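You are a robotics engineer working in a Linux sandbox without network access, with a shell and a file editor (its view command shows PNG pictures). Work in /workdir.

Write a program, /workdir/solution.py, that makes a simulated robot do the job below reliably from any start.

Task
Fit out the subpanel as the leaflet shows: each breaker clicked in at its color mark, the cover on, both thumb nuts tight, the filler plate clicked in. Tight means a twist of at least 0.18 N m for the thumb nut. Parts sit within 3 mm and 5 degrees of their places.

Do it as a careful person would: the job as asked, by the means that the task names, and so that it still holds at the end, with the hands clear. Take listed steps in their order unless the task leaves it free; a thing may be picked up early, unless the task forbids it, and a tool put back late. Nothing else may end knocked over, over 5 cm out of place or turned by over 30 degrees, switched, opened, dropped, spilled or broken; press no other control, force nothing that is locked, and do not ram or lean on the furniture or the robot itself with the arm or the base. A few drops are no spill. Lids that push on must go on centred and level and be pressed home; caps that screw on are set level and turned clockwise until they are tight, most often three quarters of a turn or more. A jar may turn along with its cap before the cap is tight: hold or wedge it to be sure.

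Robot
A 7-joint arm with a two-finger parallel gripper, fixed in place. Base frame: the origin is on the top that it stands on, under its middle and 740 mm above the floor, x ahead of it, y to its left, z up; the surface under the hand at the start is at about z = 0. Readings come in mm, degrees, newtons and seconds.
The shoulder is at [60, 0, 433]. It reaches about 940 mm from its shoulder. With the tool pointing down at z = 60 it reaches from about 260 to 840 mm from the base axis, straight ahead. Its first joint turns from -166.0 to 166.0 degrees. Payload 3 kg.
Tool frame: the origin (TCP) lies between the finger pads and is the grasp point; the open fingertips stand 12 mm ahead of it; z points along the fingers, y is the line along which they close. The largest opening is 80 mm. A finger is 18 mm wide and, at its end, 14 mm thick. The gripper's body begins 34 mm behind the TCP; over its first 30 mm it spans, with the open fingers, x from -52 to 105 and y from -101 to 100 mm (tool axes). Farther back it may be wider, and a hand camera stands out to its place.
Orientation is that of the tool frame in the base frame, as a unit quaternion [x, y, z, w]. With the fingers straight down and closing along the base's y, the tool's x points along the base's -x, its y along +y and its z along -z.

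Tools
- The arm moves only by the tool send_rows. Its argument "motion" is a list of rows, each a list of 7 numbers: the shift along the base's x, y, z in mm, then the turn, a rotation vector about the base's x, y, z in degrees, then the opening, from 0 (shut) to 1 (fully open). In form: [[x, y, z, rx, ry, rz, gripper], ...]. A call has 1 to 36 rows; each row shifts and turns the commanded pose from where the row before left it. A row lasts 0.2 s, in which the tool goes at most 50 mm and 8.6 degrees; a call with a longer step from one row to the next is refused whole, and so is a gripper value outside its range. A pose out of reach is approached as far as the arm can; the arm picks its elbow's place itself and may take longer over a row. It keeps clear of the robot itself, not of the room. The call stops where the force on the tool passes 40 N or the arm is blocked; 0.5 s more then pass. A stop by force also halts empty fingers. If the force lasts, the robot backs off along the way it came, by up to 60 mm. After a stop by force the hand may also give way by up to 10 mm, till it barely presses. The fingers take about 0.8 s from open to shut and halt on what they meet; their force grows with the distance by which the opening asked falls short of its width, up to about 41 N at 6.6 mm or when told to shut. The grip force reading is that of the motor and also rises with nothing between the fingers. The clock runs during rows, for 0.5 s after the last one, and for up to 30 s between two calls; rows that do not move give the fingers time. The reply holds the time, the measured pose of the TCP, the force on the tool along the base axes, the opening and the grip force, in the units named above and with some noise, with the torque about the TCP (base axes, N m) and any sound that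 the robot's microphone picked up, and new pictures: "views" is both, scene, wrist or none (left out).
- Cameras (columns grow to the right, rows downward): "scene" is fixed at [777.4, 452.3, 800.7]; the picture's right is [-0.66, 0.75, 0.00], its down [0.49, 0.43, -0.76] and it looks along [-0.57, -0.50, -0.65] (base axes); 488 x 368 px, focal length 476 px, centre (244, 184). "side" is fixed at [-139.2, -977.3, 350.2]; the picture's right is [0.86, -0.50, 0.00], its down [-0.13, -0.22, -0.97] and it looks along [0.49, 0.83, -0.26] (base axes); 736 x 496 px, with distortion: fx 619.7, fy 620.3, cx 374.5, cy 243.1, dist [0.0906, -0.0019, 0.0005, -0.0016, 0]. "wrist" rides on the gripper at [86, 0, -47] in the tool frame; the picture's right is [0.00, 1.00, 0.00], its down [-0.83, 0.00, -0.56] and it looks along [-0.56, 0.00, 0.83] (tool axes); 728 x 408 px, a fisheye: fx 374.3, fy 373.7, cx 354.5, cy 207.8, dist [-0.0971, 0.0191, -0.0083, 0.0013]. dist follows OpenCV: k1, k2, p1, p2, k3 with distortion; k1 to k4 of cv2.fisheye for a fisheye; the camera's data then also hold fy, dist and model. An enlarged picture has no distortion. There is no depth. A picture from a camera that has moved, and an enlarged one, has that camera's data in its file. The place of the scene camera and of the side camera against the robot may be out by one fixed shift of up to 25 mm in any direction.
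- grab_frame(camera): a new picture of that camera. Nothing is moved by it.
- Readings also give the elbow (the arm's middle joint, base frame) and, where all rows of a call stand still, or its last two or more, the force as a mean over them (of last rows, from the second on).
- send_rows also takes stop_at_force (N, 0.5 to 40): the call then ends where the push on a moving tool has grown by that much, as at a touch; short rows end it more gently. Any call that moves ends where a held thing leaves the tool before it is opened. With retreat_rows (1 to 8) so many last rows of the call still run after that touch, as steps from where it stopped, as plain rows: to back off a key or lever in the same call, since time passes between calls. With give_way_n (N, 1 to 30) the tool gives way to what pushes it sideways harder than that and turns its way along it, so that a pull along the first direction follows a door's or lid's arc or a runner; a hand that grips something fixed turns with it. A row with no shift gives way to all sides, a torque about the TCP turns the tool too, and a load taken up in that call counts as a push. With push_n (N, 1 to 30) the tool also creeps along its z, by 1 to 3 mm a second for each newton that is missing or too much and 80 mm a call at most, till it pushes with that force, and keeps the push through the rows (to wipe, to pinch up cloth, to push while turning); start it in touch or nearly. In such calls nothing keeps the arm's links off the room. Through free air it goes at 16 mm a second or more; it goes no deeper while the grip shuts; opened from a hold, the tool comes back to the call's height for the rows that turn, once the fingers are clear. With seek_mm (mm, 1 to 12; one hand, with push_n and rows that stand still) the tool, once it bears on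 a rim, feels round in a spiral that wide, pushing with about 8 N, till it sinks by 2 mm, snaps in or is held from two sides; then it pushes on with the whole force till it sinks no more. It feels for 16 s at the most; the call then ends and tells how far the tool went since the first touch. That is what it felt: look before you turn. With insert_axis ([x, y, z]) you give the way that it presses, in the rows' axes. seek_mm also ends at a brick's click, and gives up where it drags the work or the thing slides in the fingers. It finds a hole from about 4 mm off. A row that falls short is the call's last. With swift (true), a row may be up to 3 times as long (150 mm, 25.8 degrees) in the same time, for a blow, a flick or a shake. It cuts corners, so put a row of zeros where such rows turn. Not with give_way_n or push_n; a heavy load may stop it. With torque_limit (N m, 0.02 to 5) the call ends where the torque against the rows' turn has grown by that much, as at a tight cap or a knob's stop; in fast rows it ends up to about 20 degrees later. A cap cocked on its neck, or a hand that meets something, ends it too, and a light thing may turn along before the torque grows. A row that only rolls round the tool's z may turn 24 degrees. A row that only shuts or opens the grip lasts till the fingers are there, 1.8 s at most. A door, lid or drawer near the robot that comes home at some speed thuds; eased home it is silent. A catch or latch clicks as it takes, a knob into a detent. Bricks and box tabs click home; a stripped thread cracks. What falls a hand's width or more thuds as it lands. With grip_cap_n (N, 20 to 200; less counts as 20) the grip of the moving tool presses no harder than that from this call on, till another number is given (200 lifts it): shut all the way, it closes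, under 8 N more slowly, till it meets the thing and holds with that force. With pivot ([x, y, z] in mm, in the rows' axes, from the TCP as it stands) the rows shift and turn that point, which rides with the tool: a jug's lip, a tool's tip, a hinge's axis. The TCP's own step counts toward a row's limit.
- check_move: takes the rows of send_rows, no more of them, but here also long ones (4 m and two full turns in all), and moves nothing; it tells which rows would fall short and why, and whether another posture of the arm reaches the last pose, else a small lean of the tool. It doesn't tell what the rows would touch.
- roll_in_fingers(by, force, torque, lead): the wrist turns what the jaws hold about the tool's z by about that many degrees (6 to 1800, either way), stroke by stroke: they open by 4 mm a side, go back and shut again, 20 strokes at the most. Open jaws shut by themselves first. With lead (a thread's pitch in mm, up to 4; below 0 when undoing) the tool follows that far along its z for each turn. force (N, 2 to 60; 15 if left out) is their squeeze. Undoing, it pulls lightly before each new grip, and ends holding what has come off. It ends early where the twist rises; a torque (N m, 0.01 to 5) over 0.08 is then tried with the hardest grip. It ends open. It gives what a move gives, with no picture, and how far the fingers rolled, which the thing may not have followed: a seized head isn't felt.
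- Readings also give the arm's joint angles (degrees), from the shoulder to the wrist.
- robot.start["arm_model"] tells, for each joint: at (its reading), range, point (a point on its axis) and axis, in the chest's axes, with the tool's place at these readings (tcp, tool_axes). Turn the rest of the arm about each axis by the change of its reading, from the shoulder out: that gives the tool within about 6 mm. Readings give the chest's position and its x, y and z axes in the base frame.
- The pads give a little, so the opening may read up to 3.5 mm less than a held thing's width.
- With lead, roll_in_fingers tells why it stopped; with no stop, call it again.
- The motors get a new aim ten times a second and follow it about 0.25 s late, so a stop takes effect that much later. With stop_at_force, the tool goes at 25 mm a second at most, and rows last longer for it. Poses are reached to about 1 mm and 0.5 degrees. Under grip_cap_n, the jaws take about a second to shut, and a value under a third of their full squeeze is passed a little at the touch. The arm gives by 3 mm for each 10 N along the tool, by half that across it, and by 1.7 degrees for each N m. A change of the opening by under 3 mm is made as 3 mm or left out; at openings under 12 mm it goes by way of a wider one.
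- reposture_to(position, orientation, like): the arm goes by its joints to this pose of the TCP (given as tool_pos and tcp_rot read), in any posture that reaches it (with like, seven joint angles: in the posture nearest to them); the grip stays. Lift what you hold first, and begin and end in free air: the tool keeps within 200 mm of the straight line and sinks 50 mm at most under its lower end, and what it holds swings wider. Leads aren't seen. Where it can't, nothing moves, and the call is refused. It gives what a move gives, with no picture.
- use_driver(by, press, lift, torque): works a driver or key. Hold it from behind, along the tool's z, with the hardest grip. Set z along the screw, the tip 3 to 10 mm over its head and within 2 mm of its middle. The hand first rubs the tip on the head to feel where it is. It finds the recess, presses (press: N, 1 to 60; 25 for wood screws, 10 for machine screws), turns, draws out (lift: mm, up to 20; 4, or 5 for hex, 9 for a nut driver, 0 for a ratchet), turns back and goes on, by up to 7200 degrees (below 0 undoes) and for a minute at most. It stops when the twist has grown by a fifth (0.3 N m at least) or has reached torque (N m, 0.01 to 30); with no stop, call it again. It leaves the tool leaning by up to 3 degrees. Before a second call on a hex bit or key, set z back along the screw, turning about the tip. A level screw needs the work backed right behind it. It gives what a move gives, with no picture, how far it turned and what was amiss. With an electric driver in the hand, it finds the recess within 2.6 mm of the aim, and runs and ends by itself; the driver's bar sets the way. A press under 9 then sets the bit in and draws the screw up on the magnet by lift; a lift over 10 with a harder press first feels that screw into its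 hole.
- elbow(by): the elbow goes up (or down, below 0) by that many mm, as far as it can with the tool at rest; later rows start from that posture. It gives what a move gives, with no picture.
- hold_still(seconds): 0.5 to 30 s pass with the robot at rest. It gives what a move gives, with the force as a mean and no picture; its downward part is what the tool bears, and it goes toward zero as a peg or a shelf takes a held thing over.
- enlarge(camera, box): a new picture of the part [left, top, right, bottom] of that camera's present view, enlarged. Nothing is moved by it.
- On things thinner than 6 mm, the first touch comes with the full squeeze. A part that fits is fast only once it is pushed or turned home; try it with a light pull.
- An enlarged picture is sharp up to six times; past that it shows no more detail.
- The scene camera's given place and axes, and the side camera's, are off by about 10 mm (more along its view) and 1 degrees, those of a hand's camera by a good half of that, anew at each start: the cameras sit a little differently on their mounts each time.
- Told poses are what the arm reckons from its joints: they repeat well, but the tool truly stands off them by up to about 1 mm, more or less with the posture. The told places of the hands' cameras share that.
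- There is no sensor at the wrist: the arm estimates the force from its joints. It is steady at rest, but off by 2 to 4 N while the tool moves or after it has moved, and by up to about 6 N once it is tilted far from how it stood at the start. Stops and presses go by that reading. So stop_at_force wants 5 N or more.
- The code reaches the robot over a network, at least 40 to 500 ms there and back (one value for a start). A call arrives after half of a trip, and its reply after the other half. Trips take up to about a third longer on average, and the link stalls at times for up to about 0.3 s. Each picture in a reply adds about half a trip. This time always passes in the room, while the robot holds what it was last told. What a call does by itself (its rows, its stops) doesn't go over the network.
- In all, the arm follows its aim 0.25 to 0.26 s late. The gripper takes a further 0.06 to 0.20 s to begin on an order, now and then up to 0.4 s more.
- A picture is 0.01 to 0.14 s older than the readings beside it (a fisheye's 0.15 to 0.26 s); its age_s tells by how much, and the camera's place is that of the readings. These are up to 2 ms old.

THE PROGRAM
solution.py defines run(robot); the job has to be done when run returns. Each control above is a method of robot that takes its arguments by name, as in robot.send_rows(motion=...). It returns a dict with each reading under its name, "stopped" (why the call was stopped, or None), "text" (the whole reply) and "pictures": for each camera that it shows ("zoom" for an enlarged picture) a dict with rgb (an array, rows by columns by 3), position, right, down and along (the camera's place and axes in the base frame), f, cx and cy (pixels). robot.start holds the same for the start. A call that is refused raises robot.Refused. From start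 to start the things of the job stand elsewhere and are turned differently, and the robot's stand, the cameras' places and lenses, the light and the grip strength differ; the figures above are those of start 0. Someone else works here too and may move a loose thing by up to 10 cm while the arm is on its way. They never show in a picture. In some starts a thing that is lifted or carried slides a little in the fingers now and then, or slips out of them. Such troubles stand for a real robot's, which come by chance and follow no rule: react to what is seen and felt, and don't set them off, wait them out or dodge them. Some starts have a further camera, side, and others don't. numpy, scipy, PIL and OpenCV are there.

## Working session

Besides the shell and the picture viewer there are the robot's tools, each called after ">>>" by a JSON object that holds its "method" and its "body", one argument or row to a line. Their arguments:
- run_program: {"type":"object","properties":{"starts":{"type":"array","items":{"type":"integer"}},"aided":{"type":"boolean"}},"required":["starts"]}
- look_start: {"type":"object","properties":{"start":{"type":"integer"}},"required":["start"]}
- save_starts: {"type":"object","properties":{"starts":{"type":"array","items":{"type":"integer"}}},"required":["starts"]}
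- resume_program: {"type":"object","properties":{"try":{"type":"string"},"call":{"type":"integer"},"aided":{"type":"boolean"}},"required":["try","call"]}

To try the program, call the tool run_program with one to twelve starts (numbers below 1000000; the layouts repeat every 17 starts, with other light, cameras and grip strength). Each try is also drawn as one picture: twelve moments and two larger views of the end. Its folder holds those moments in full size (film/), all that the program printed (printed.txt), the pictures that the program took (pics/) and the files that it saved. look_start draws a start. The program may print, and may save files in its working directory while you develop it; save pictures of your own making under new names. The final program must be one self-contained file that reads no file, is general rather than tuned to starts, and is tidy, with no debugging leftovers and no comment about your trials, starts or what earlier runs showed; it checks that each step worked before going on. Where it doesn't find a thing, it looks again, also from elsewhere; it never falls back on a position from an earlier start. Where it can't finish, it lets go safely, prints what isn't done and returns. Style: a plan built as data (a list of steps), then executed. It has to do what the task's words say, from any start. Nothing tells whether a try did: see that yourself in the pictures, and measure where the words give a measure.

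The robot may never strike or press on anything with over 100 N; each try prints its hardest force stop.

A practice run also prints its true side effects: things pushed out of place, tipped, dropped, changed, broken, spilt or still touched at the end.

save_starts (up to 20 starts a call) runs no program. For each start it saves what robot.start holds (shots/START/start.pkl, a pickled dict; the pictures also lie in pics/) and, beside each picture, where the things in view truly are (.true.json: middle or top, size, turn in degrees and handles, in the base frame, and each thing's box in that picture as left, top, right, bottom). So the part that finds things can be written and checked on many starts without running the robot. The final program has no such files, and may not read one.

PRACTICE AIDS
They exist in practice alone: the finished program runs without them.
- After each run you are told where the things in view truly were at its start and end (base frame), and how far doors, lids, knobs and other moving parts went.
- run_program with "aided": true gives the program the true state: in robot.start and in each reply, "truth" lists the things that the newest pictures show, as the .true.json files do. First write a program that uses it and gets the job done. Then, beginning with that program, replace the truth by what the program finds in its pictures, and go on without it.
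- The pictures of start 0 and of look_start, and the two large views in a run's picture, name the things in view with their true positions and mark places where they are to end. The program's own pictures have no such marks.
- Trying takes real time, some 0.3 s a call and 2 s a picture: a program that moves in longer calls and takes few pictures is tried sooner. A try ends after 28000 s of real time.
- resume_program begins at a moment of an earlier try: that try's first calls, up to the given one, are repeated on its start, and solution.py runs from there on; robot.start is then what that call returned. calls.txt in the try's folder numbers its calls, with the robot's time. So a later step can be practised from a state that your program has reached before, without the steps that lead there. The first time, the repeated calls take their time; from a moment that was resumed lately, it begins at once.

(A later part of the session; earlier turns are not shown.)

>>> {"method": "run_program", "body": {
  "starts": [5012,5013,5014,5015,5016,5017,5018,5019,5020,5021,5022,5023],
  "aided": true
}}

```text
start 5012: the program ran to its end; ended at 817 s after 411 calls; force stops 1, the hardest at 40 N; side effects: none; picture: runs/032_start5012/film.png
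truly, at the start (base frame, mm): subpanel cover middle [12.0, -299.0, 13.0], turned -12.0 degrees; fifteen-amp breaker middle [439.0, -433.0, 12.0], turned -129.0 degrees; twenty-amp breaker middle [623.0, -264.0, 12.0], turned 19.0 degrees; double breaker middle [546.0, -143.0, 25.0], turned -132.0 degrees; twenty-amp breaker middle [634.0, -162.0, 12.0], turned -44.0 degrees; fifteen-amp breaker middle [719.0, -141.0, 12.0], turned 38.0 degrees; ground fault breaker middle [564.0, -380.0, 12.0], turned -140.0 degrees; thumb nut middle [726.0, -431.0, 8.0], turned -86.0 degrees; thumb nut middle [745.0, -339.0, 8.0], turned 138.0 degrees; filler plate middle [741.0, -38.0, 13.0], turned -95.0 degrees; subpanel leaflet middle [460.0, 83.0, 133.0], turned 6.0 degrees
truly, at the end (base frame, mm): subpanel cover middle [349.0, -189.0, 105.0], turned 0.0 degrees; fifteen-amp breaker middle [261.0, -220.0, 77.0], turned 0.0 degrees; twenty-amp breaker middle [287.0, -220.0, 78.0], turned 0.0 degrees; double breaker middle [546.0, -143.0, 25.0], turned -132.0 degrees; twenty-amp breaker middle [634.0, -162.0, 12.0], turned -44.0 degrees; fifteen-amp breaker middle [719.0, -141.0, 12.0], turned 38.0 degrees; ground fault breaker middle [564.0, -380.0, 12.0], turned -140.0 degrees; thumb nut middle [726.0, -431.0, 8.0], turned -86.0 degrees; thumb nut middle [745.0, -339.0, 8.0], turned 138.0 degrees; filler plate middle [741.0, -38.0, 13.0], turned -95.0 degrees; subpanel leaflet middle [460.0, 83.0, 133.0], turned 6.0 degrees
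truly, parts that move: auger drill chuck turns from 0 (shut) to 360 (open) degrees: 0 at the start, 0 to 0 on the way, 0 at the end; cordless heat gun trigger slides from 0 (shut) to 8 (open) mm: -0 at the start, -0 to -0 on the way, -0 at the end; auger drill trigger slides from 0 (shut) to 8 (open) mm: -0 at the start, -0 to -0 on the way, -0 at the end; auger drill direction switch slides from -5 (shut) to 5 (open) mm: 5 at the start, 5 to 5 on the way, 5 at the end

start 5013: the program ran to its end; ended at 1084 s after 594 calls; force stops 0; side effects: none; picture: runs/032_start5013/film.png
truly, at the start (base frame, mm): subpanel cover middle [16.0, 302.0, 13.0], turned 7.0 degrees; fifteen-amp breaker middle [521.0, 86.0, 12.0], turned -45.0 degrees; twenty-amp breaker middle [624.0, 151.0, 38.0], turned 19.0 degrees; double breaker middle [568.0, 358.0, 25.0], turned -78.0 degrees; twenty-amp breaker middle [677.0, 249.0, 38.0], turned -18.0 degrees; fifteen-amp breaker middle [701.0, 407.0, 37.0], turned 13.0 degrees; ground fault breaker middle [734.0, 125.0, 12.0], turned 176.0 degrees; thumb nut middle [747.0, 288.0, 8.0], turned 103.0 degrees; thumb nut middle [831.0, 126.0, 8.0], turned 96.0 degrees; filler plate middle [839.0, 217.0, 13.0], turned 139.0 degrees; subpanel leaflet middle [443.0, 548.0, 133.0], turned 2.0 degrees; cordless heat gun trigger middle [324.0, 835.0, 302.0], slid to -0.0 (shut 0.0, open 8.0); cordless heat gun middle [305.0, 824.0, 286.0], turned -150.0 degrees
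truly, at the end (base frame, mm): subpanel cover middle [351.0, 260.0, 105.0], turned 0.0 degrees; fifteen-amp breaker middle [261.0, 230.0, 77.0], turned 0.0 degrees; twenty-amp breaker middle [624.0, 151.0, 38.0], turned 19.0 degrees; double breaker middle [568.0, 350.0, 25.0], turned -79.0 degrees; twenty-amp breaker middle [677.0, 249.0, 38.0], turned -18.0 degrees; fifteen-amp breaker middle [621.0, 430.0, 12.0], turned 149.0 degrees; ground fault breaker middle [734.0, 125.0, 12.0], turned 176.0 degrees; thumb nut middle [245.0, 322.0, 103.0], turned 92.0 degrees; thumb nut middle [455.0, 322.0, 103.0], turned 41.0 degrees; filler plate middle [364.0, 436.0, 13.0], turned -86.0 degrees; subpanel leaflet middle [442.0, 553.0, 133.0], turned 3.0 degrees
truly, parts that move: cordless heat gun trigger slides from 0 (shut) to 8 (open) mm: -0 at the start, -0 to -0 on the way, -0 at the end

start 5014: the program ran to its end; ended at 1537 s after 810 calls; force stops 0; side effects: none; picture: runs/032_start5014/film.png
truly, at the start (base frame, mm): subpanel cover middle [256.0, 104.0, 13.0], turned -98.0 degrees; fifteen-amp breaker middle [272.0, -495.0, 12.0], turned 16.0 degrees; twenty-amp breaker middle [60.0, -414.0, 12.0], turned 102.0 degrees; double breaker middle [388.0, -462.0, 25.0], turned 57.0 degrees; twenty-amp breaker middle [314.0, -594.0, 38.0], turned -107.0 degrees; fifteen-amp breaker middle [281.0, -677.0, 12.0], turned -54.0 degrees; ground fault breaker middle [161.0, -632.0, 12.0], turned -27.0 degrees; thumb nut middle [237.0, -583.0, 8.0], turned 53.0 degrees; thumb nut middle [96.0, -775.0, 8.0], turned 138.0 degrees; filler plate middle [398.0, -606.0, 13.0], turned -173.0 degrees
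truly, at the end (base frame, mm): subpanel cover middle [310.0, -249.0, 105.0], turned -90.0 degrees; fifteen-amp breaker middle [280.0, -161.0, 77.0], turned -90.0 degrees; twenty-amp breaker middle [377.0, -297.0, 63.0], turned 174.0 degrees; double breaker middle [280.0, -225.0, 77.0], turned -90.0 degrees; twenty-amp breaker middle [280.0, -187.0, 78.0], turned -90.0 degrees; fifteen-amp breaker middle [280.0, -288.0, 77.0], turned -89.0 degrees; ground fault breaker middle [161.0, -632.0, 12.0], turned -27.0 degrees; thumb nut middle [237.0, -583.0, 8.0], turned 53.0 degrees; thumb nut middle [96.0, -775.0, 8.0], turned 138.0 degrees; filler plate middle [398.0, -606.0, 13.0], turned -173.0 degrees; subpanel leaflet middle [591.0, -297.0, 133.0], turned -87.0 degrees
truly, parts that move: cordless heat gun trigger slides from 0 (shut) to 8 (open) mm: -0 at the start, -0 to -0 on the way, -0 at the end; auger drill chuck turns from 0 (shut) to 360 (open) degrees: 0 at the start, 0 to 0 on the way, 0 at the end

start 5015: the program ran to its end; ended at 4202 s after 1864 calls; force stops 76, the hardest at 246 N; side effects: sp cover is still touched; picture: runs/032_start5015/film.png
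truly, at the start (base frame, mm): subpanel cover middle [279.0, 275.0, 13.0], turned -91.0 degrees; fifteen-amp breaker middle [137.0, -273.0, 37.0], turned -75.0 degrees; twenty-amp breaker middle [247.0, -337.0, 12.0], turned -93.0 degrees; double breaker middle [411.0, -265.0, 37.0], turned -87.0 degrees; twenty-amp breaker middle [375.0, -375.0, 12.0], turned 164.0 degrees; fifteen-amp breaker middle [493.0, -396.0, 12.0], turned -10.0 degrees; ground fault breaker middle [183.0, -428.0, 37.0], turned -80.0 degrees; thumb nut middle [127.0, -514.0, 8.0], turned 18.0 degrees; thumb nut middle [377.0, -587.0, 8.0], turned 95.0 degrees; filler plate middle [233.0, -579.0, 13.0], turned 115.0 degrees; subpanel leaflet middle [572.0, -111.0, 133.0], turned -89.0 degrees
truly, at the end (base frame, mm): subpanel cover middle [304.0, -47.0, 139.0], turned -91.0 degrees; fifteen-amp breaker middle [280.0, 39.0, 77.0], turned -90.0 degrees; twenty-amp breaker middle [280.0, 13.0, 78.0], turned -89.0 degrees; double breaker middle [280.0, -25.0, 77.0], turned -90.0 degrees; twenty-amp breaker middle [256.0, -69.0, 78.0], turned -91.0 degrees; fifteen-amp breaker middle [248.0, -124.0, 62.0], turned 0.0 degrees; ground fault breaker middle [184.0, -328.0, 37.0], turned -35.0 degrees; thumb nut middle [127.0, -514.0, 8.0], turned 18.0 degrees; thumb nut middle [377.0, -587.0, 8.0], turned 95.0 degrees; filler plate middle [233.0, -579.0, 13.0], turned 115.0 degrees; subpanel leaflet middle [572.0, -111.0, 133.0], turned -89.0 degrees
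truly, parts that move: cordless heat gun trigger slides from 0 (shut) to 8 (open) mm: -0 at the start, -0 to -0 on the way, -0 at the end; auger drill chuck turns from 0 (shut) to 360 (open) degrees: 0 at the start, 0 to 0 on the way, 0 at the end; auger drill trigger slides from 0 (shut) to 8 (open) mm: -0 at the start, -0 to -0 on the way, -0 at the end

start 5016: the program ran to its end; ended at 1761 s after 805 calls; force stops 0; side effects: none; picture: runs/032_start5016/film.png
truly, at the start (base frame, mm): subpanel cover middle [318.0, 210.0, 13.0], turned -110.0 degrees; fifteen-amp breaker middle [135.0, -310.0, 12.0], turned 42.0 degrees; twenty-amp breaker middle [217.0, -433.0, 12.0], turned -45.0 degrees; double breaker middle [365.0, -408.0, 37.0], turned -74.0 degrees; twenty-amp breaker middle [328.0, -502.0, 38.0], turned -86.0 degrees; fifteen-amp breaker middle [445.0, -521.0, 12.0], turned 120.0 degrees; ground fault breaker middle [209.0, -580.0, 12.0], turned -105.0 degrees; thumb nut middle [183.0, -699.0, 8.0], turned -165.0 degrees; thumb nut middle [320.0, -706.0, 8.0], turned -166.0 degrees; filler plate middle [485.0, -641.0, 13.0], turned 49.0 degrees; subpanel leaflet middle [550.0, -202.0, 133.0], turned -90.0 degrees; cordless heat gun trigger middle [885.0, -124.0, 302.0], slid to -0.0 (shut 0.0, open 8.0); cordless heat gun middle [874.0, -106.0, 286.0], turned 120.0 degrees
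truly, at the end (base frame, mm): subpanel cover middle [310.0, -150.0, 105.0], turned -90.0 degrees; fifteen-amp breaker middle [280.0, -61.0, 77.0], turned -90.0 degrees; twenty-amp breaker middle [217.0, -433.0, 12.0], turned -45.0 degrees; double breaker middle [326.0, -356.0, 37.0], turned -87.0 degrees; twenty-amp breaker middle [328.0, -502.0, 38.0], turned -86.0 degrees; fifteen-amp breaker middle [445.0, -521.0, 12.0], turned 120.0 degrees; ground fault breaker middle [209.0, -580.0, 12.0], turned -105.0 degrees; thumb nut middle [372.0, -45.0, 103.0], turned 16.0 degrees; thumb nut middle [372.0, -255.0, 103.0], turned -22.0 degrees; filler plate middle [279.0, -235.0, 101.0], turned 90.0 degrees; louver leaflet middle [470.0, 651.0, 133.0], turned 180.0 degrees
truly, parts that move: cordless heat gun trigger slides from 0 (shut) to 8 (open) mm: -0 at the start, -0 to -0 on the way, -0 at the end; auger drill chuck turns from 0 (shut) to 360 (open) degrees: 0 at the start, 0 to 0 on the way, 0 at the end

start 5017: the program ran to its end; ended at 773 s after 394 calls; force stops 0; side effects: none; picture: runs/032_start5017/film.png
truly, at the start (base frame, mm): subpanel cover middle [271.0, 45.0, 13.0], turned -92.0 degrees; fifteen-amp breaker middle [261.0, -518.0, 12.0], turned -61.0 degrees; twenty-amp breaker middle [142.0, -547.0, 38.0], turned -65.0 degrees; double breaker middle [395.0, -497.0, 25.0], turned 166.0 degrees; twenty-amp breaker middle [400.0, -591.0, 12.0], turned 122.0 degrees; fifteen-amp breaker middle [421.0, -693.0, 12.0], turned 111.0 degrees; ground fault breaker middle [257.0, -663.0, 12.0], turned 28.0 degrees; thumb nut middle [179.0, -720.0, 8.0], turned 160.0 degrees; thumb nut middle [353.0, -774.0,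 8.0], turned 3.0 degrees; filler plate middle [498.0, -720.0, 13.0], turned 169.0 degrees; subpanel leaflet middle [584.0, -327.0, 133.0], turned -93.0 degrees
truly, at the end (base frame, mm): subpanel cover middle [310.0, -299.0, 105.0], turned -90.0 degrees; fifteen-amp breaker middle [261.0, -518.0, 12.0], turned -61.0 degrees; twenty-amp breaker middle [280.0, -237.0, 78.0], turned -90.0 degrees; double breaker middle [345.0, -499.0, 25.0], turned 166.0 degrees; twenty-amp breaker middle [280.0, -313.0, 78.0], turned -90.0 degrees; fifteen-amp breaker middle [280.0, -211.0, 77.0], turned -90.0 degrees; ground fault breaker middle [257.0, -663.0, 12.0], turned 28.0 degrees; thumb nut middle [179.0, -720.0, 8.0], turned 160.0 degrees; thumb nut middle [353.0, -774.0, 8.0], turned 3.0 degrees; filler plate middle [498.0, -720.0, 13.0], turned 169.0 degrees; subpanel leaflet middle [587.0, -329.0, 133.0], turned -94.0 degrees
truly, parts that move: cordless heat gun trigger slides from 0 (shut) to 8 (open) mm: -0 at the start, -0 to -0 on the way, -0 at the end

start 5018: the program ran to its end; ended at 921 s after 495 calls; force stops 1, the hardest at 40 N; side effects: none; picture: runs/032_start5018/film.png
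truly, at the start (base frame, mm): subpanel cover middle [289.0, 187.0, 13.0], turned -120.0 degrees; fifteen-amp breaker middle [175.0, -340.0, 12.0], turned 118.0 degrees; twenty-amp breaker middle [228.0, -498.0, 12.0], turned -116.0 degrees; double breaker middle [336.0, -364.0, 25.0], turned 56.0 degrees; twenty-amp breaker middle [369.0, -495.0, 38.0], turned -118.0 degrees; fifteen-amp breaker middle [472.0, -460.0, 37.0], turned -96.0 degrees; ground fault breaker middle [86.0, -526.0, 12.0], turned -54.0 degrees; thumb nut middle [119.0, -624.0, 8.0], turned 94.0 degrees; thumb nut middle [395.0, -686.0, 8.0], turned 152.0 degrees; filler plate middle [485.0, -535.0, 13.0], turned 92.0 degrees
truly, at the end (base frame, mm): subpanel cover middle [310.0, -151.0, 105.0], turned -90.0 degrees; fifteen-amp breaker middle [280.0, -188.0, 77.0], turned -90.0 degrees; twenty-amp breaker middle [280.0, -87.0, 78.0], turned -90.0 degrees; double breaker middle [280.0, -125.0, 77.0], turned -90.0 degrees; twenty-amp breaker middle [280.0, -163.0, 78.0], turned -90.0 degrees; fifteen-amp breaker middle [280.0, -61.0, 77.0], turned -90.0 degrees; ground fault breaker middle [86.0, -526.0, 12.0], turned -54.0 degrees; thumb nut middle [119.0, -624.0, 8.0], turned 94.0 degrees; thumb nut middle [395.0, -686.0, 8.0], turned 152.0 degrees; filler plate middle [485.0, -535.0, 13.0], turned 92.0 degrees; subpanel leaflet middle [593.0, -154.0, 133.0], turned -94.0 degrees
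truly, parts that move: cordless heat gun trigger slides from 0 (shut) to 8 (open) mm: -0 at the start, -0 to -0 on the way, -0 at the end; auger drill chuck turns from 0 (shut) to 360 (open) degrees: 0 at the start, 0 to 0 on the way, 0 at the end

start 5019: the program ran to its end; ended at 724 s after 407 calls; force stops 0; side effects: none; picture: runs/032_start5019/film.png
truly, at the start (base frame, mm): subpanel cover middle [235.0, 509.0, 13.0], turned -77.0 degrees; fifteen-amp breaker middle [199.0, -81.0, 12.0], turned -159.0 degrees; twenty-amp breaker middle [320.0, -132.0, 12.0], turned 102.0 degrees; double breaker middle [442.0, -59.0, 25.0], turned -51.0 degrees; twenty-amp breaker middle [490.0, -173.0, 12.0], turned -105.0 degrees; fifteen-amp breaker middle [350.0, -257.0, 12.0], turned -130.0 degrees; ground fault breaker middle [239.0, -247.0, 12.0], turned 120.0 degrees; thumb nut middle [120.0, -252.0, 8.0], turned 161.0 degrees; thumb nut middle [215.0, -380.0, 8.0], turned 157.0 degrees; filler plate middle [430.0, -274.0, 13.0], turned 179.0 degrees
truly, at the end (base frame, mm): subpanel cover middle [311.0, 151.0, 105.0], turned -90.0 degrees; fifteen-amp breaker middle [199.0, -81.0, 12.0], turned -158.0 degrees; twenty-amp breaker middle [320.0, -132.0, 12.0], turned 102.0 degrees; double breaker middle [442.0, -59.0, 25.0], turned -52.0 degrees; twenty-amp breaker middle [490.0, -173.0, 12.0], turned -105.0 degrees; fifteen-amp breaker middle [280.0, 239.0, 77.0], turned -90.0 degrees; ground fault breaker middle [239.0, -247.0, 12.0], turned 120.0 degrees; thumb nut middle [372.0, 255.0, 103.0], turned 59.0 degrees; thumb nut middle [478.0, 78.0, 8.0], turned 89.0 degrees; filler plate middle [281.0, 62.0, 101.0], turned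 -90.0 degrees; subpanel leaflet middle [608.0, 147.0, 133.0], turned -91.0 degrees
truly, parts that move: cordless heat gun trigger slides from 0 (shut) to 8 (open) mm: -0 at the start, -0 to -0 on the way, -0 at the end; auger drill chuck turns from 0 (shut) to 360 (open) degrees: 0 at the start, 0 to 0 on the way, 0 at the end

start 5020: the program ran to its end; ended at 1631 s after 871 calls; force stops 0; side effects: none; picture: runs/032_start5020/film.png
truly, at the start (base frame, mm): subpanel cover middle [7.0, 339.0, 13.0], turned -15.0 degrees; fifteen-amp breaker middle [521.0, 117.0, 12.0], turned 90.0 degrees; twenty-amp breaker middle [617.0, 155.0, 38.0], turned -1.0 degrees; double breaker middle [549.0, 335.0, 25.0], turned -98.0 degrees; twenty-amp breaker middle [665.0, 335.0, 38.0], turned -19.0 degrees; fifteen-amp breaker middle [737.0, 512.0, 12.0], turned 125.0 degrees; ground fault breaker middle [713.0, 171.0, 12.0], turned -97.0 degrees; thumb nut middle [864.0, 205.0, 8.0], turned 165.0 degrees; thumb nut middle [796.0, 279.0, 8.0], turned 23.0 degrees; filler plate middle [771.0, 356.0, 13.0], turned 140.0 degrees
truly, at the end (base frame, mm): subpanel cover middle [351.0, 310.0, 105.0], turned 0.0 degrees; fifteen-amp breaker middle [261.0, 280.0, 77.0], turned 0.0 degrees; twenty-amp breaker middle [372.0, 255.0, 61.0], turned 90.0 degrees; double breaker middle [434.0, 125.0, 37.0], turned 70.0 degrees; twenty-amp breaker middle [287.0, 280.0, 78.0], turned 0.0 degrees; fifteen-amp breaker middle [737.0, 512.0, 12.0], turned 125.0 degrees; ground fault breaker middle [713.0, 171.0, 12.0], turned -97.0 degrees; thumb nut middle [864.0, 205.0, 8.0], turned 165.0 degrees; thumb nut middle [796.0, 279.0, 8.0], turned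 23.0 degrees; filler plate middle [771.0, 356.0, 13.0], turned 140.0 degrees; subpanel leaflet middle [296.0, 608.0, 133.0], turned -1.0 degrees
truly, parts that move: cordless heat gun trigger slides from 0 (shut) to 8 (open) mm: -0 at the start, -0 to -0 on the way, -0 at the end; auger drill chuck turns from 0 (shut) to 360 (open) degrees: 0 at the start, 0 to 0 on the way, 0 at the end

start 5021: the program ran to its end; ended at 2960 s after 1214 calls; force stops 12, the hardest at 40 N; side effects: none; picture: runs/032_start5021/film.png
truly, at the start (base frame, mm): subpanel cover middle [243.0, 105.0, 13.0], turned -89.0 degrees; fifteen-amp breaker middle [125.0, -424.0, 12.0], turned 76.0 degrees; twenty-amp breaker middle [248.0, -552.0, 38.0], turned -89.0 degrees; double breaker middle [357.0, -470.0, 25.0], turned 53.0 degrees; twenty-amp breaker middle [351.0, -567.0, 38.0], turned -79.0 degrees; fifteen-amp breaker middle [467.0, -592.0, 12.0], turned 89.0 degrees; ground fault breaker middle [112.0, -551.0, 37.0], turned -58.0 degrees; thumb nut middle [217.0, -597.0, 8.0], turned -164.0 degrees; thumb nut middle [362.0, -623.0, 8.0], turned 133.0 degrees; filler plate middle [393.0, -765.0, 13.0], turned -77.0 degrees; subpanel leaflet middle [554.0, -268.0, 133.0], turned -85.0 degrees
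truly, at the end (base frame, mm): subpanel cover middle [340.0, 25.0, 19.0], turned -90.0 degrees; fifteen-amp breaker middle [280.0, -161.0, 77.0], turned -90.0 degrees; twenty-amp breaker middle [372.0, -329.0, 65.0], turned -90.0 degrees; double breaker middle [280.0, -225.0, 77.0], turned -90.0 degrees; twenty-amp breaker middle [280.0, -187.0, 78.0], turned -90.0 degrees; fifteen-amp breaker middle [467.0, -592.0, 12.0], turned 89.0 degrees; ground fault breaker middle [112.0, -551.0, 37.0], turned -58.0 degrees; thumb nut middle [217.0, -597.0, 8.0], turned -164.0 degrees; thumb nut middle [362.0, -623.0, 8.0], turned 133.0 degrees; filler plate middle [393.0, -765.0, 13.0], turned -77.0 degrees; subpanel leaflet middle [557.0, -269.0, 133.0], turned -86.0 degrees
truly, parts that move: cordless heat gun trigger slides from 0 (shut) to 8 (open) mm: -0 at the start, -0 to -0 on the way, -0 at the end; auger drill chuck turns from 0 (shut) to 360 (open) degrees: 0 at the start, 0 to 0 on the way, 0 at the end

start 5022: the program ran to its end; ended at 999 s after 535 calls; force stops 0; side effects: none; picture: runs/032_start5022/film.png
truly, at the start (base frame, mm): subpanel cover middle [257.0, 203.0, 13.0], turned -76.0 degrees; fifteen-amp breaker middle [69.0, -326.0, 12.0], turned -44.0 degrees; twenty-amp breaker middle [120.0, -462.0, 12.0], turned 82.0 degrees; double breaker middle [373.0, -390.0, 25.0], turned 49.0 degrees; twenty-amp breaker middle [252.0, -475.0, 38.0], turned -98.0 degrees; fifteen-amp breaker middle [442.0, -506.0, 12.0], turned 110.0 degrees; ground fault breaker middle [265.0, -352.0, 12.0], turned 47.0 degrees; thumb nut middle [107.0, -553.0, 8.0], turned -147.0 degrees; thumb nut middle [212.0, -537.0, 8.0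], turned 104.0 degrees; filler plate middle [343.0, -491.0, 13.0], turned -156.0 degrees; subpanel leaflet middle [561.0, -195.0, 133.0], turned -87.0 degrees
truly, at the end (base frame, mm): subpanel cover middle [310.0, -149.0, 105.0], turned -90.0 degrees; fifteen-amp breaker middle [-60.0, -195.0, 12.0], turned 84.0 degrees; twenty-amp breaker middle [120.0, -462.0, 12.0], turned 82.0 degrees; double breaker middle [373.0, -390.0, 25.0], turned 49.0 degrees; twenty-amp breaker middle [252.0, -475.0, 38.0], turned -98.0 degrees; fifteen-amp breaker middle [280.0, -61.0, 77.0], turned -91.0 degrees; ground fault breaker middle [265.0, -352.0, 12.0], turned -144.0 degrees; thumb nut middle [372.0, -255.0, 103.0], turned 113.0 degrees; thumb nut middle [372.0, -45.0, 103.0], turned -119.0 degrees; filler plate middle [352.0, -323.0, 16.0], turned -48.0 degrees; subpanel leaflet middle [561.0, -195.0, 133.0], turned -87.0 degrees
truly, parts that move: cordless heat gun trigger slides from 0 (shut) to 8 (open) mm: -0 at the start, -0 to -0 on the way, -0 at the end; auger drill chuck turns from 0 (shut) to 360 (open) degrees: 0 at the start, 0 to 0 on the way, 0 at the end

start 5023: the program ran to its end; ended at 1570 s after 747 calls; force stops 1, the hardest at 40 N; side effects: none; picture: runs/032_start5023/film.png
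truly, at the start (base frame, mm): subpanel cover middle [279.0, 216.0, 13.0], turned -119.0 degrees; fifteen-amp breaker middle [112.0, -300.0, 12.0], turned -118.0 degrees; twenty-amp breaker middle [139.0, -419.0, 12.0], turned -73.0 degrees; double breaker middle [405.0, -362.0, 25.0], turned -109.0 degrees; twenty-amp breaker middle [353.0, -506.0, 12.0], turned 105.0 degrees; fifteen-amp breaker middle [498.0, -567.0, 12.0], turned -86.0 degrees; ground fault breaker middle [183.0, -551.0, 12.0], turned -92.0 degrees; thumb nut middle [194.0, -681.0, 8.0], turned 88.0 degrees; thumb nut middle [299.0, -593.0, 8.0], turned -81.0 degrees; filler plate middle [394.0, -689.0, 13.0], turned 54.0 degrees
truly, at the end (base frame, mm): subpanel cover middle [310.0, -150.0, 105.0], turned -90.0 degrees; fifteen-amp breaker middle [280.0, -61.0, 77.0], turned -90.0 degrees; twenty-amp breaker middle [280.0, -87.0, 78.0], turned -91.0 degrees; double breaker middle [280.0, -125.0, 77.0], turned -91.0 degrees; twenty-amp breaker middle [280.0, -163.0, 78.0], turned -90.0 degrees; fifteen-amp breaker middle [385.0, 42.0, 32.0], turned 164.0 degrees; ground fault breaker middle [280.0, -214.0, 77.0], turned -90.0 degrees; thumb nut middle [194.0, -681.0, 8.0], turned 88.0 degrees; thumb nut middle [299.0, -593.0, 8.0], turned -81.0 degrees; filler plate middle [394.0, -689.0, 13.0], turned 54.0 degrees; subpanel leaflet middle [594.0, -93.0, 133.0], turned -93.0 degrees
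truly, parts that move: cordless heat gun trigger slides from 0 (shut) to 8 (open) mm: -0 at the start, -0 to -0 on the way, -0 at the end; auger drill chuck turns from 0 (shut) to 360 (open) degrees: 0 at the start, 0 to 0 on the way, 0 at the end
```

```bash
cd /workdir; ls; cat lg.sh; ls runs | tail -30; wc -l src/*.py
```

```text
ba.py
conft.py
crop.py
dev.py
drops.py
e1.py
e2.py
e3.py
e4.py
e5.py
e6.py
ed1.py
ed2.py
ed3.py
ed4.py
ed5.py
ed6.py
edge.py
edge_0_1_2_3_4_5_6_7.txt
edge_8_9_10_11_12_13_14_15_16.txt
evm.py
ex.py
exp_base.py
exp_drop.py
exp_drop2.py
exp_hand.py
exp_nut.py
exp_press.py
exp_press2.py
fake.py
fitdev.py
found.pkl
head.py
holds.py
holdset.pkl
holdt.py
id1.txt
id2.txt
idall.py
idt.png
idt.py
kin.py
layouts.pkl
lg.sh
lib0.py
lint.py
mk.sh
mont.py
nuts.py
opt.json
ortho.png
ortho.py
pant.py
pics
pics.png
pics.py
resc.py
rum.py
rum.sh
runs
sd.py
shots
snaps.sh
solution.py
solution_030.py
src
src_025
src_030
src_031
start0
sub.py
t1.py
t10.py
t11.py
t12.py
t13.py
t14.py
t15.py
t16.py
t17.py
t18.py
t2.py
t3.py
t4.py
t5.py
t6.py
t7.py
t8.py
t9.py
tri.py
truth.py
v
wrap.py
x0.npy
#!/bin/bash
# compact log view
grep -v -e 'check_move' -e 'took gap' -e ' align ' -e 'identify.*None' -e '] hold ' -e 'confirm True' runs/$1/log.txt | sed 's/; the commanded pose.*//; s/ (the readings are from after the stop)//; s/the tool went since the first touch/went/; s/stopped in row [0-9]*: //; s/the force on the tool //; s/array//g; s/it sank and bears again, or is held from two sides/sank/; s/send_rows //' | cut -c1-${2:-150}
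030_start4018
030_start4019
030_start4020
030_start4021
030_start4022
030_start4023
031_start5000
031_start5001
031_start5002
031_start5003
031_start5004
031_start5005
031_start5006
031_start5007
031_start5008
031_start5009
031_start5010
031_start5011
032_start5012
032_start5013
032_start5014
032_start5015
032_start5016
032_start5017
032_start5018
032_start5019
032_start5020
032_start5021
032_start5022
032_start5023
   114 src/a_geom.py
   307 src/b_arm.py
   162 src/c_shapes.py
    60 src/c_view.py
   271 src/d_find.py
   137 src/e_hand.py
   362 src/f_plan.py
   280 src/g_look.py
   408 src/h_job.py
  2101 total
```

```bash
cd /workdir; cat src/a_geom.py src/b_arm.py
```

```text
"""Fits out the subpanel: six breakers, the cover, two thumb nuts and the filler plate.

The wrist camera surveys the bench and measures each part again before it is taken. A part that lies on
its side is stood up on a bare spot first. The job itself is the list of steps that build_plan returns.
"""

import math
from collections import Counter
from collections.abc import Callable
from contextlib import suppress
from dataclasses import dataclass
from functools import cache, cached_property
from itertools import chain, islice, product

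import cv2
import numpy as np
from scipy.optimize import least_squares
from scipy.sparse.csgraph import dijkstra
from scipy.spatial.transform import Rotation

# --------------------------------------------------------------------------
# Poses: 4x4 matrices, millimetres and degrees
# --------------------------------------------------------------------------

UP = np.array([0.0, 0.0, 1.0])


def pose(position=(0, 0, 0), turn=None):
    out = np.eye(4)
    out[:3, 3] = position
    if turn is not None:
        out[:3, :3] = turn
    return out


def shift(x=0.0, y=0.0, z=0.0):
    return pose((x, y, z))


def twist(vector):
    """The pose of a shift (first three numbers) and a rotation vector (last three)."""
    return pose(vector[:3], cv2.Rodrigues(np.radians(np.asarray(vector[3:6], float)))[0])


def turn(axis, degrees):
    vector = np.zeros(6)
    vector[3 + "xyz".index(axis)] = degrees
    return twist(vector)


def flat(x, y, yaw, z=0.0):
    return shift(x, y, z) @ turn("z", yaw)


def inv(T):
    return pose(-T[:3, :3].T @ T[:3, 3], T[:3, :3].T)


def apply(T, points):
    return np.asarray(points, float) @ T[:3, :3].T + T[:3, 3]


def rotvec(matrix):
    return Rotation.from_matrix(matrix).as_rotvec(degrees=True)


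def apart(A, B):
    """Distance and angle between two poses."""
    return np.linalg.norm(A[:3, 3] - B[:3, 3]), np.linalg.norm(rotvec(A[:3, :3] @ B[:3, :3].T))


def between(A, B, share):
    spin = twist(np.r_[0, 0, 0, share * rotvec(B[:3, :3] @ A[:3, :3].T)])
    return pose(A[:3, 3] + share * (B[:3, 3] - A[:3, 3]), spin[:3, :3] @ A[:3, :3])


def yaw_of(T):
    return math.degrees(math.atan2(T[1, 0], T[0, 0]))


def unit(v):
    v = np.asarray(v, float)
    return v / np.maximum(np.linalg.norm(v, axis=-1, keepdims=True), 1e-12)


def square_up(matrix):
    u, _, vt = np.linalg.svd(matrix)
    return u @ vt


def box(x0, x1, y0, y1, z0, z1):
    return np.array([[x0, y0, z0], [x1, y1, z1]], float)


def corners(b):
    return np.array([[b[i, 0], b[j, 1], b[k, 2]] for i in (0, 1) for j in (0, 1) for k in (0, 1)])


def entries(eye, points, b):
    """The share of the way from eye to each point at which a box is entered; infinite where it is missed."""
    ray = points - eye
    ray = np.where(np.abs(ray) < 1e-9, 1e-9, ray)
    near, far = (b[0] - eye) / ray, (b[1] - eye) / ray
    enter, leave = np.minimum(near, far).max(-1), np.maximum(near, far).min(-1)
    return np.where((enter < leave) & (leave > 0), enter, np.inf)


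def rays_blocked(eye, points, boxes, slack=0.35):
    """Whether the line of sight from eye to each point passes through one of the boxes."""
    blocked = np.zeros(points.shape[:-1], bool)
    for lo, hi in boxes:
        trim = np.minimum(slack, (hi - lo) / 3)
        blocked |= entries(eye, points, (lo + trim, hi - trim)) < 1
    return blocked


# --------------------------------------------------------------------------
# The arm: kinematics and clearance
# --------------------------------------------------------------------------

SHOULDER = np.array([60.0, 0.0, 433.0])
UPPER_ARM = np.array([82.5, 0.0, 316.0])
FOREARM = np.array([-82.5, 0.0, 384.0])
WRIST = np.array([-88.0, 0.0, 207.0])
# The elbow is kept short of straight, and the wrist from folding back on the forearm.
JOINT_RANGE = np.array([[-164, 164], [-99, 99], [-164, 164], [33, 173.5],
                        [-164, 164], [-33, 125], [-209, 119]], float)
TOOL_DOWN = pose(turn=np.diag([-1.0, 1.0, -1.0]))
FINGERTIP = 12.0
FULL_GAP = 80.0

# Balls round the links: (frame, x, y, z, radius), the frames as in link_frames.
LINK_BALLS = np.array([
    (0, 0, 60, 0, 64), (0, 0, -60, 0, 64),
    (1, 0, 0, 110, 64), (1, 0, 0, 190, 64), (1, 35, 0, 265, 64),
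    (2, 0, 52, 0, 60), (2, 0, -52, 0, 60), (2, -55, 0, 65, 60),
    (2, -82.5, 0, 130, 60), (2, -82.5, 0, 175, 56),
    (3, 0, 55, -165, 42), (3, 0, 80, -115, 36), (3, 0, 85, -62, 40),
    (3, 0, 75, 0, 53), (3, 0, 15, 0, 53),
    (4, -45, 0, 0, 56), (4, -88, 0, -38, 52), (4, -88, 0, 15, 52), (4, -88, 0, 70, 50)])
UPPER_BALLS, LOWER_BALLS = slice(0, 4), slice(9, None)
TRUNK_BALLS = np.array([(60, 0, z, 67) for z in (125, 170, 215, 260, 305, 350, 395)]
                       + [(-20, 0, 130, 80)], float)


def about_z(angle):
    c, s, o = np.cos(angle), np.sin(angle), np.zeros_like(angle)
    return np.stack([c, -s, o, s, c, o, o, o, o + 1], -1).reshape(*np.shape(angle), 3, 3)


def about_y(angle):
    c, s, o = np.cos(angle), np.sin(angle), np.zeros_like(angle)
    return np.stack([c, o, s, o, o + 1, o, -s, o, c], -1).reshape(*np.shape(angle), 3, 3)


def link_frames(joints):
    """Frames of the turret, upper arm, forearm, both wrist links and the tool."""
    a = np.radians(np.asarray(joints, float))
    z, y = about_z(a), about_y(a)
    out = np.zeros((*a.shape[:-1], 6, 4, 4))
    R, p = out[..., :3, :3], out[..., :3, 3]
    out[..., 3, 3] = 1
    R[..., 0, :, :] = z[..., 0, :, :]
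    R[..., 1, :, :] = z[..., 0, :, :] @ y[..., 1, :, :] @ z[..., 2, :, :]
    for k, spin in ((2, y), (3, z), (4, y), (5, z)):
        R[..., k, :, :] = R[..., k - 1, :, :] @ spin[..., k + 1, :, :]
    p[..., 0, :] = p[..., 1, :] = SHOULDER
    p[..., 2, :] = SHOULDER + R[..., 1, :, :] @ UPPER_ARM
    p[..., 3, :] = p[..., 4, :] = p[..., 2, :] + R[..., 2, :, :] @ FOREARM
    p[..., 5, :] = p[..., 4, :] + R[..., 4, :, :] @ WRIST
    return out


def tool_at(joints):
    return link_frames(joints)[..., 5, :, :]


def joint_slack(joints):
    return np.minimum(joints - JOINT_RANGE[:, 0], JOINT_RANGE[:, 1] - joints).min(-1)


def postures(T, step=5.0):
    """The postures that put the tool at T, in closed form for a sweep of the last joint."""
    roll = np.arange(JOINT_RANGE[6, 0] + 1, JOINT_RANGE[6, 1], step)
    wrist = T[:3, :3] @ about_z(-np.radians(roll))
    span = T[:3, 3] - wrist @ WRIST - SHOULDER
    upper, lower = np.linalg.norm(UPPER_ARM), np.linalg.norm(FOREARM)
    cosine = ((span ** 2).sum(1) - upper ** 2 - lower ** 2) / (2 * upper * lower)
    a4 = (np.arccos(np.clip(cosine, -1, 1)) + math.atan2(UPPER_ARM[0], UPPER_ARM[2])
          - math.atan2(FOREARM[0], FOREARM[2]))
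    in_forearm = UPPER_ARM @ about_y(a4) + FOREARM
    in_wrist = np.einsum("nji,nj->ni", wrist, span)
    ratio = in_forearm[:, 2] / np.hypot(in_wrist[:, 0], in_wrist[:, 2])
    solvable = (np.abs(cosine) < 1) & (np.abs(ratio) < 1)
    found = []
    for bend in (1, -1):
        a6 = bend * np.arccos(np.clip(ratio, -1, 1)) - np.arctan2(in_wrist[:, 0], in_wrist[:, 2])
        between_links = np.einsum("nij,nj->ni", about_y(a6), in_wrist)
        a5 = np.arctan2(0, in_forearm[:, 0]) - np.arctan2(between_links[:, 1], between_links[:, 0])
        arm = wrist @ about_y(-a6) @ about_z(-a5) @ about_y(-a4)
        for lean in (1, -1):
            a1 = np.arctan2(lean * arm[:, 1, 2], lean * arm[:, 0, 2])
            a2 = lean * np.arccos(np.clip(arm[:, 2, 2], -1, 1))
            a3 = np.arctan2(lean * arm[:, 2, 1], -lean * arm[:, 2, 0])
            angles = (np.degrees(np.stack([a1, a2, a3, a4, a5, a6], 1)) + 180) % 360 - 180
            found.append(np.c_[angles, roll][solvable])
    found = np.concatenate(found)
    return found[joint_slack(found) > 0]


def jacobian(frames):
    """Metres and radians of the tool per radian of each joint."""
    link, axis = [0, 0, 1, 2, 3, 4, 5], [2, 1, 2, 1, 2, 1, 2]
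    axes = np.stack([frames[..., k, :3, a] for k, a in zip(link, axis)], -2)
    origins = frames[..., :3, 3]
    lever = origins[..., 5:, :] - origins[..., link, :]
    return np.swapaxes(np.concatenate([np.cross(axes, lever) / 1000, axes], -1), -1, -2)


def fill_in(waypoints, length=20.0, angle=6.0):
    """Tool poses in short steps along the straight lines between the waypoints."""
    poses = [waypoints[0]]
    for A, B in zip(waypoints, waypoints[1:]):
        distance, swing = apart(A, B)
        count = int(max(distance / length, swing / angle)) + 1
        poses += [between(A, B, k / count) for k in range(1, count + 1)]
    return np.array(poses)


def follow(starts, poses):
    """For each start from which the arm can take the tool through the poses, the postures passed.

    The arm takes the least joint motion that does each step, and does without a joint that is at its end."""
    joints = np.array(starts, float).reshape(-1, 7)
    passed, alive = np.zeros((len(joints), len(poses), 7)), np.arange(len(joints))
    for k, aim in enumerate(poses):
        before, free = joints, np.ones(joints.shape, bool)
        for attempt in range(4):
            frames = link_frames(joints)
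            spin = aim[:3, :3] @ np.swapaxes(frames[:, 5, :3, :3], 1, 2)
            error = np.c_[(aim[:3, 3] - frames[:, 5, :3, 3]) / 1000,
                          (spin - np.swapaxes(spin, 1, 2))[:, [2, 0, 1], [1, 2, 0]] / 2]
            close = np.abs(error).max(1) < 0.003
            if attempt and close.all():
                break
            J = jacobian(frames) * free[:, None]
            Jt = np.swapaxes(J, 1, 2)
            wanted = joints + np.degrees(Jt @ np.linalg.solve(J @ Jt + 1e-6 * np.eye(6), error[..., None]))[..., 0]
            joints = np.clip(wanted, *JOINT_RANGE.T)
            free &= joints == wanted
        good = close & (np.abs(joints - before).max(1) < 25)
        joints, alive = joints[good], alive[good]
        if not len(alive):
            break
        passed[alive, k] = joints
    return passed[alive]


def control(joints):
    """How far a posture is from a singular one."""
    return np.linalg.svd(jacobian(link_frames(joints)), compute_uv=False)[..., -1]


def awkwardness(joints):
    """A posture's cost: joints near their stops, a low elbow, a twisted arm, poor control."""
    slack = np.minimum(joints - JOINT_RANGE[:, 0], JOINT_RANGE[:, 1] - joints)
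    elbow = link_frames(joints)[..., 2, 2, 3]
    return ((np.maximum(0, 16 - slack) ** 2).sum(-1) / 8 + (760 - elbow) / 12
            + np.abs(joints[..., 2]) / 8 + np.abs(joints[..., 4]) / 25
            + np.maximum(0, 0.1 - control(joints)) * 300)


class Solids:
    """A set of oriented boxes."""

    def __init__(self, *placed):
        """Each argument is a pose and a list of boxes in its frame."""
        pairs = [(T, b) for T, boxes in placed for b in boxes]
        self.frames = np.array([T @ pose(b.mean(0)) for T, b in pairs]).reshape(-1, 4, 4)
        self.halves = np.array([(b[1] - b[0]) / 2 for _, b in pairs]).reshape(-1, 3)

    def __add__(self, other):
        out = Solids()
        out.frames = np.concatenate([self.frames, other.frames])
        out.halves = np.concatenate([self.halves, other.halves])
        return out

    def point_gap(self, points):
        """Distance from each point to the nearest box."""
        local = np.einsum("mji,...mj->...mi", self.frames[:, :3, :3],
                          points[..., None, :] - self.frames[:, :3, 3])
        outside = np.maximum(np.abs(local) - self.halves, 0)
        return np.linalg.norm(outside, axis=-1).min(-1, initial=1e3)

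    def lowest(self, poses):
        """Height of the lowest corner with the set at each pose."""
        placed = poses[:, None] @ self.frames
        drop = (np.abs(placed[..., 2, :3]) * self.halves).sum(-1)
        return (placed[..., 2, 3] - drop).min(1, initial=1e3)

    def gap(self, poses, other):
        """A lower bound of the distance to another set with this one at each pose."""
        placed = poses[:, None] @ self.frames
        far = np.einsum("mji,nkmj->nkmi", other.frames[:, :3, :3],
                        placed[:, :, None, :3, 3] - other.frames[:, :3, 3])
        gaps = (np.linalg.norm(np.maximum(np.abs(far) - other.halves, 0), axis=-1)
                - np.linalg.norm(self.halves, axis=1)[:, None])
        n, k, m = np.nonzero(gaps < 45)
        if len(n):
            mine = np.swapaxes(placed[n, k, :3, :3], 1, 2)
            theirs = np.swapaxes(other.frames[m, :3, :3], 1, 2)
            crossed = np.cross(mine[:, :, None], theirs[:, None] + 1e-6).reshape(-1, 9, 3)
            axes = np.concatenate([mine, theirs, unit(crossed)], 1)
            offset = placed[n, k, :3, 3] - other.frames[m, :3, 3]
            reach = (np.abs(axes @ np.swapaxes(mine, 1, 2)) @ self.halves[k, :, None]
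                     + np.abs(axes @ np.swapaxes(theirs, 1, 2)) @ other.halves[m, :, None])
            separation = (np.abs(axes @ offset[:, :, None]) - reach).max((1, 2))
            gaps[n, k, m] = np.where(separation > 0, np.maximum(separation, gaps[n, k, m]), separation)
        return gaps.min((1, 2), initial=1e3)


def finger_boxes(gap):
    half = gap / 2
    one = [box(-9, 9, half, half + 14, -6, FINGERTIP), box(-10, 10, half + 5, half + 20, -16, -6),
           box(-11, 11, half + 5, half + 27, -34, -16)]
    return one + [np.sort(b * [1, -1, 1], axis=0) for b in one]


PALM_BOXES = [box(-22, 22, -101, 101, -62, -34), box(-32, 32, -103, 103, -100, -62),
              box(-53, -20, -18, 18, -83, -40)]
PALM = Solids((np.eye(4), PALM_BOXES + [box(25, 85, -6, 6, -100, -62), box(-42, 42, -97, 0, -152, -105)]),
              (shift(95, 0, -60) @ turn("y", -34), [box(-15, 15, -17, 17, -15, 15)]))
STAND_BOXES = [box(-210, 152, -132, 220, 68, 101), box(-115, 115, -115, 115, 0, 68), box(-210, -130, 135, 215, 100, 1500)]
STAND = Solids((np.eye(4), STAND_BOXES))
TRUNK_BOX = box(-100, 130, -70, 70, 100, 400)


def fingers(gap):
    return Solids((np.eye(4), finger_boxes(gap)))


def arm_clearance(joints, hand, room):
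    """For each posture, how far the links keep from the table, the room and the arm itself.

    hand is what rides on the tool; it is checked against the arm alone."""
    frames = link_frames(joints)
    on = frames[:, LINK_BALLS[:, 0].astype(int)]
    centres = np.einsum("nkij,kj->nki", on[..., :3, :3], LINK_BALLS[:, 1:4]) + on[..., :3, 3]
    radii = LINK_BALLS[:, 4]
    outside = (np.minimum(room.point_gap(centres), centres[..., 2]) - radii).min(1)
    trunk = np.broadcast_to(TRUNK_BALLS[:, :3], (len(joints), len(TRUNK_BALLS), 3))
    body = np.concatenate([trunk, centres[:, UPPER_BALLS]], 1)
    body_radii = np.r_[TRUNK_BALLS[:, 3], radii[UPPER_BALLS]]
    links = (np.linalg.norm(centres[:, LOWER_BALLS, None] - body[:, None], axis=-1)
             - radii[LOWER_BALLS, None] - body_radii).min((1, 2))
    tool = frames[:, 5]
    in_tool = np.einsum("nji,nkj->nki", tool[:, :3, :3], body - tool[:, None, :3, 3])
    return np.minimum(np.minimum(outside, links), (hand.point_gap(in_tool) - body_radii).min(1))


def hand_clearance(poses, hand, room):
    return np.minimum(hand.gap(poses, room), hand.lowest(poses))


def find_route(start, goal, hand, room):
    """Postures between which the arm can swing by its joints, clear of the room; none if there is no way."""
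    ends = np.array([start, goal], float)
    tools = tool_at(ends)
    hand_room = min(25.0, hand_clearance(tools, hand, room).min() - 2)
    arm_room = min(25.0, arm_clearance(ends, hand, room).min() - 3)
    slopes = tools[:, 2, :3]
    leeway = 40 + math.degrees(math.acos(np.clip(slopes[0] @ slopes[1], -1, 1))) / 2
    chance = np.random.default_rng(0)

    def tests(spare):
        return (lambda q: joint_slack(q) > min(9 * spare, joint_slack(ends).min()) - 0.01,
                lambda q: tool_at(q)[:, 2, :3] @ unit(slopes.sum(0)) > math.cos(math.radians(leeway)),
                lambda q: hand_clearance(tool_at(q), hand, room) > hand_room + 15 * spare,
                lambda q: arm_clearance(q, hand, room) > arm_room + 10 * spare)

    def free(a, b):
        path = np.linspace(a, b, int(np.abs(a - b).max() / 2.5) + 3)[1:-1]
        return all(test(path).all() for test in tests(0))

    def scatter(count, spread):
        q = ends[0] + np.clip(chance.uniform(-0.3, 1.3, (count * 25, 1)), 0, 1) * (ends[1] - ends[0])
        untwist = q[:, 2] * np.clip(chance.uniform(-0.5, 1.6, len(q)), 0, 1.3)
        q += np.outer(untwist, [1, 0, -1, 0, 0, 0, 0])
        q += chance.normal(0, spread, q.shape) * [8, 10, 5, 10, 12, 14, 8]
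        for test in tests(1):
            q = q[test(q)][:count * 12]
        return list(q[:count])

    nodes, verdicts = list(ends), {}
    for count, spread in ((0, 0), (1, 0), (40, 1), (60, 1.5), (80, 3), (120, 2)):
        if count == 1:
            nodes += [path[-1] for q, T in zip(ends, tools) for dz in (50, 130)
                      for path in follow(q, fill_in([T, shift(z=dz) @ T]))]
        elif count:
            leeway += 8
            nodes += scatter(count, spread)
        points = np.array(nodes)
        costs = np.linalg.norm((points[:, None] - points) * [1.5, 2, 1, 2, 1, 1.5, 0.7], axis=-1) + 50
        for (i, j), good in verdicts.items():
            costs[i, j] = costs[j, i] = costs[i, j] if good else np.inf
        for _ in range(500):
            length, before = dijkstra(costs, indices=0, return_predecessors=True)
            if not np.isfinite(length[1]):
                break
            route = [1]
            while route[0]:
                route.insert(0, before[route[0]])
            for i, j in list(zip(route, route[1:]))[::-1]:
                if (i, j) not in verdicts:
                    verdicts[i, j] = verdicts[j, i] = free(nodes[i], nodes[j])
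                if not verdicts[i, j]:
                    costs[i, j] = costs[j, i] = np.inf
                    break
            else:
                return [nodes[i] for i in route[1:]]
    return []
```

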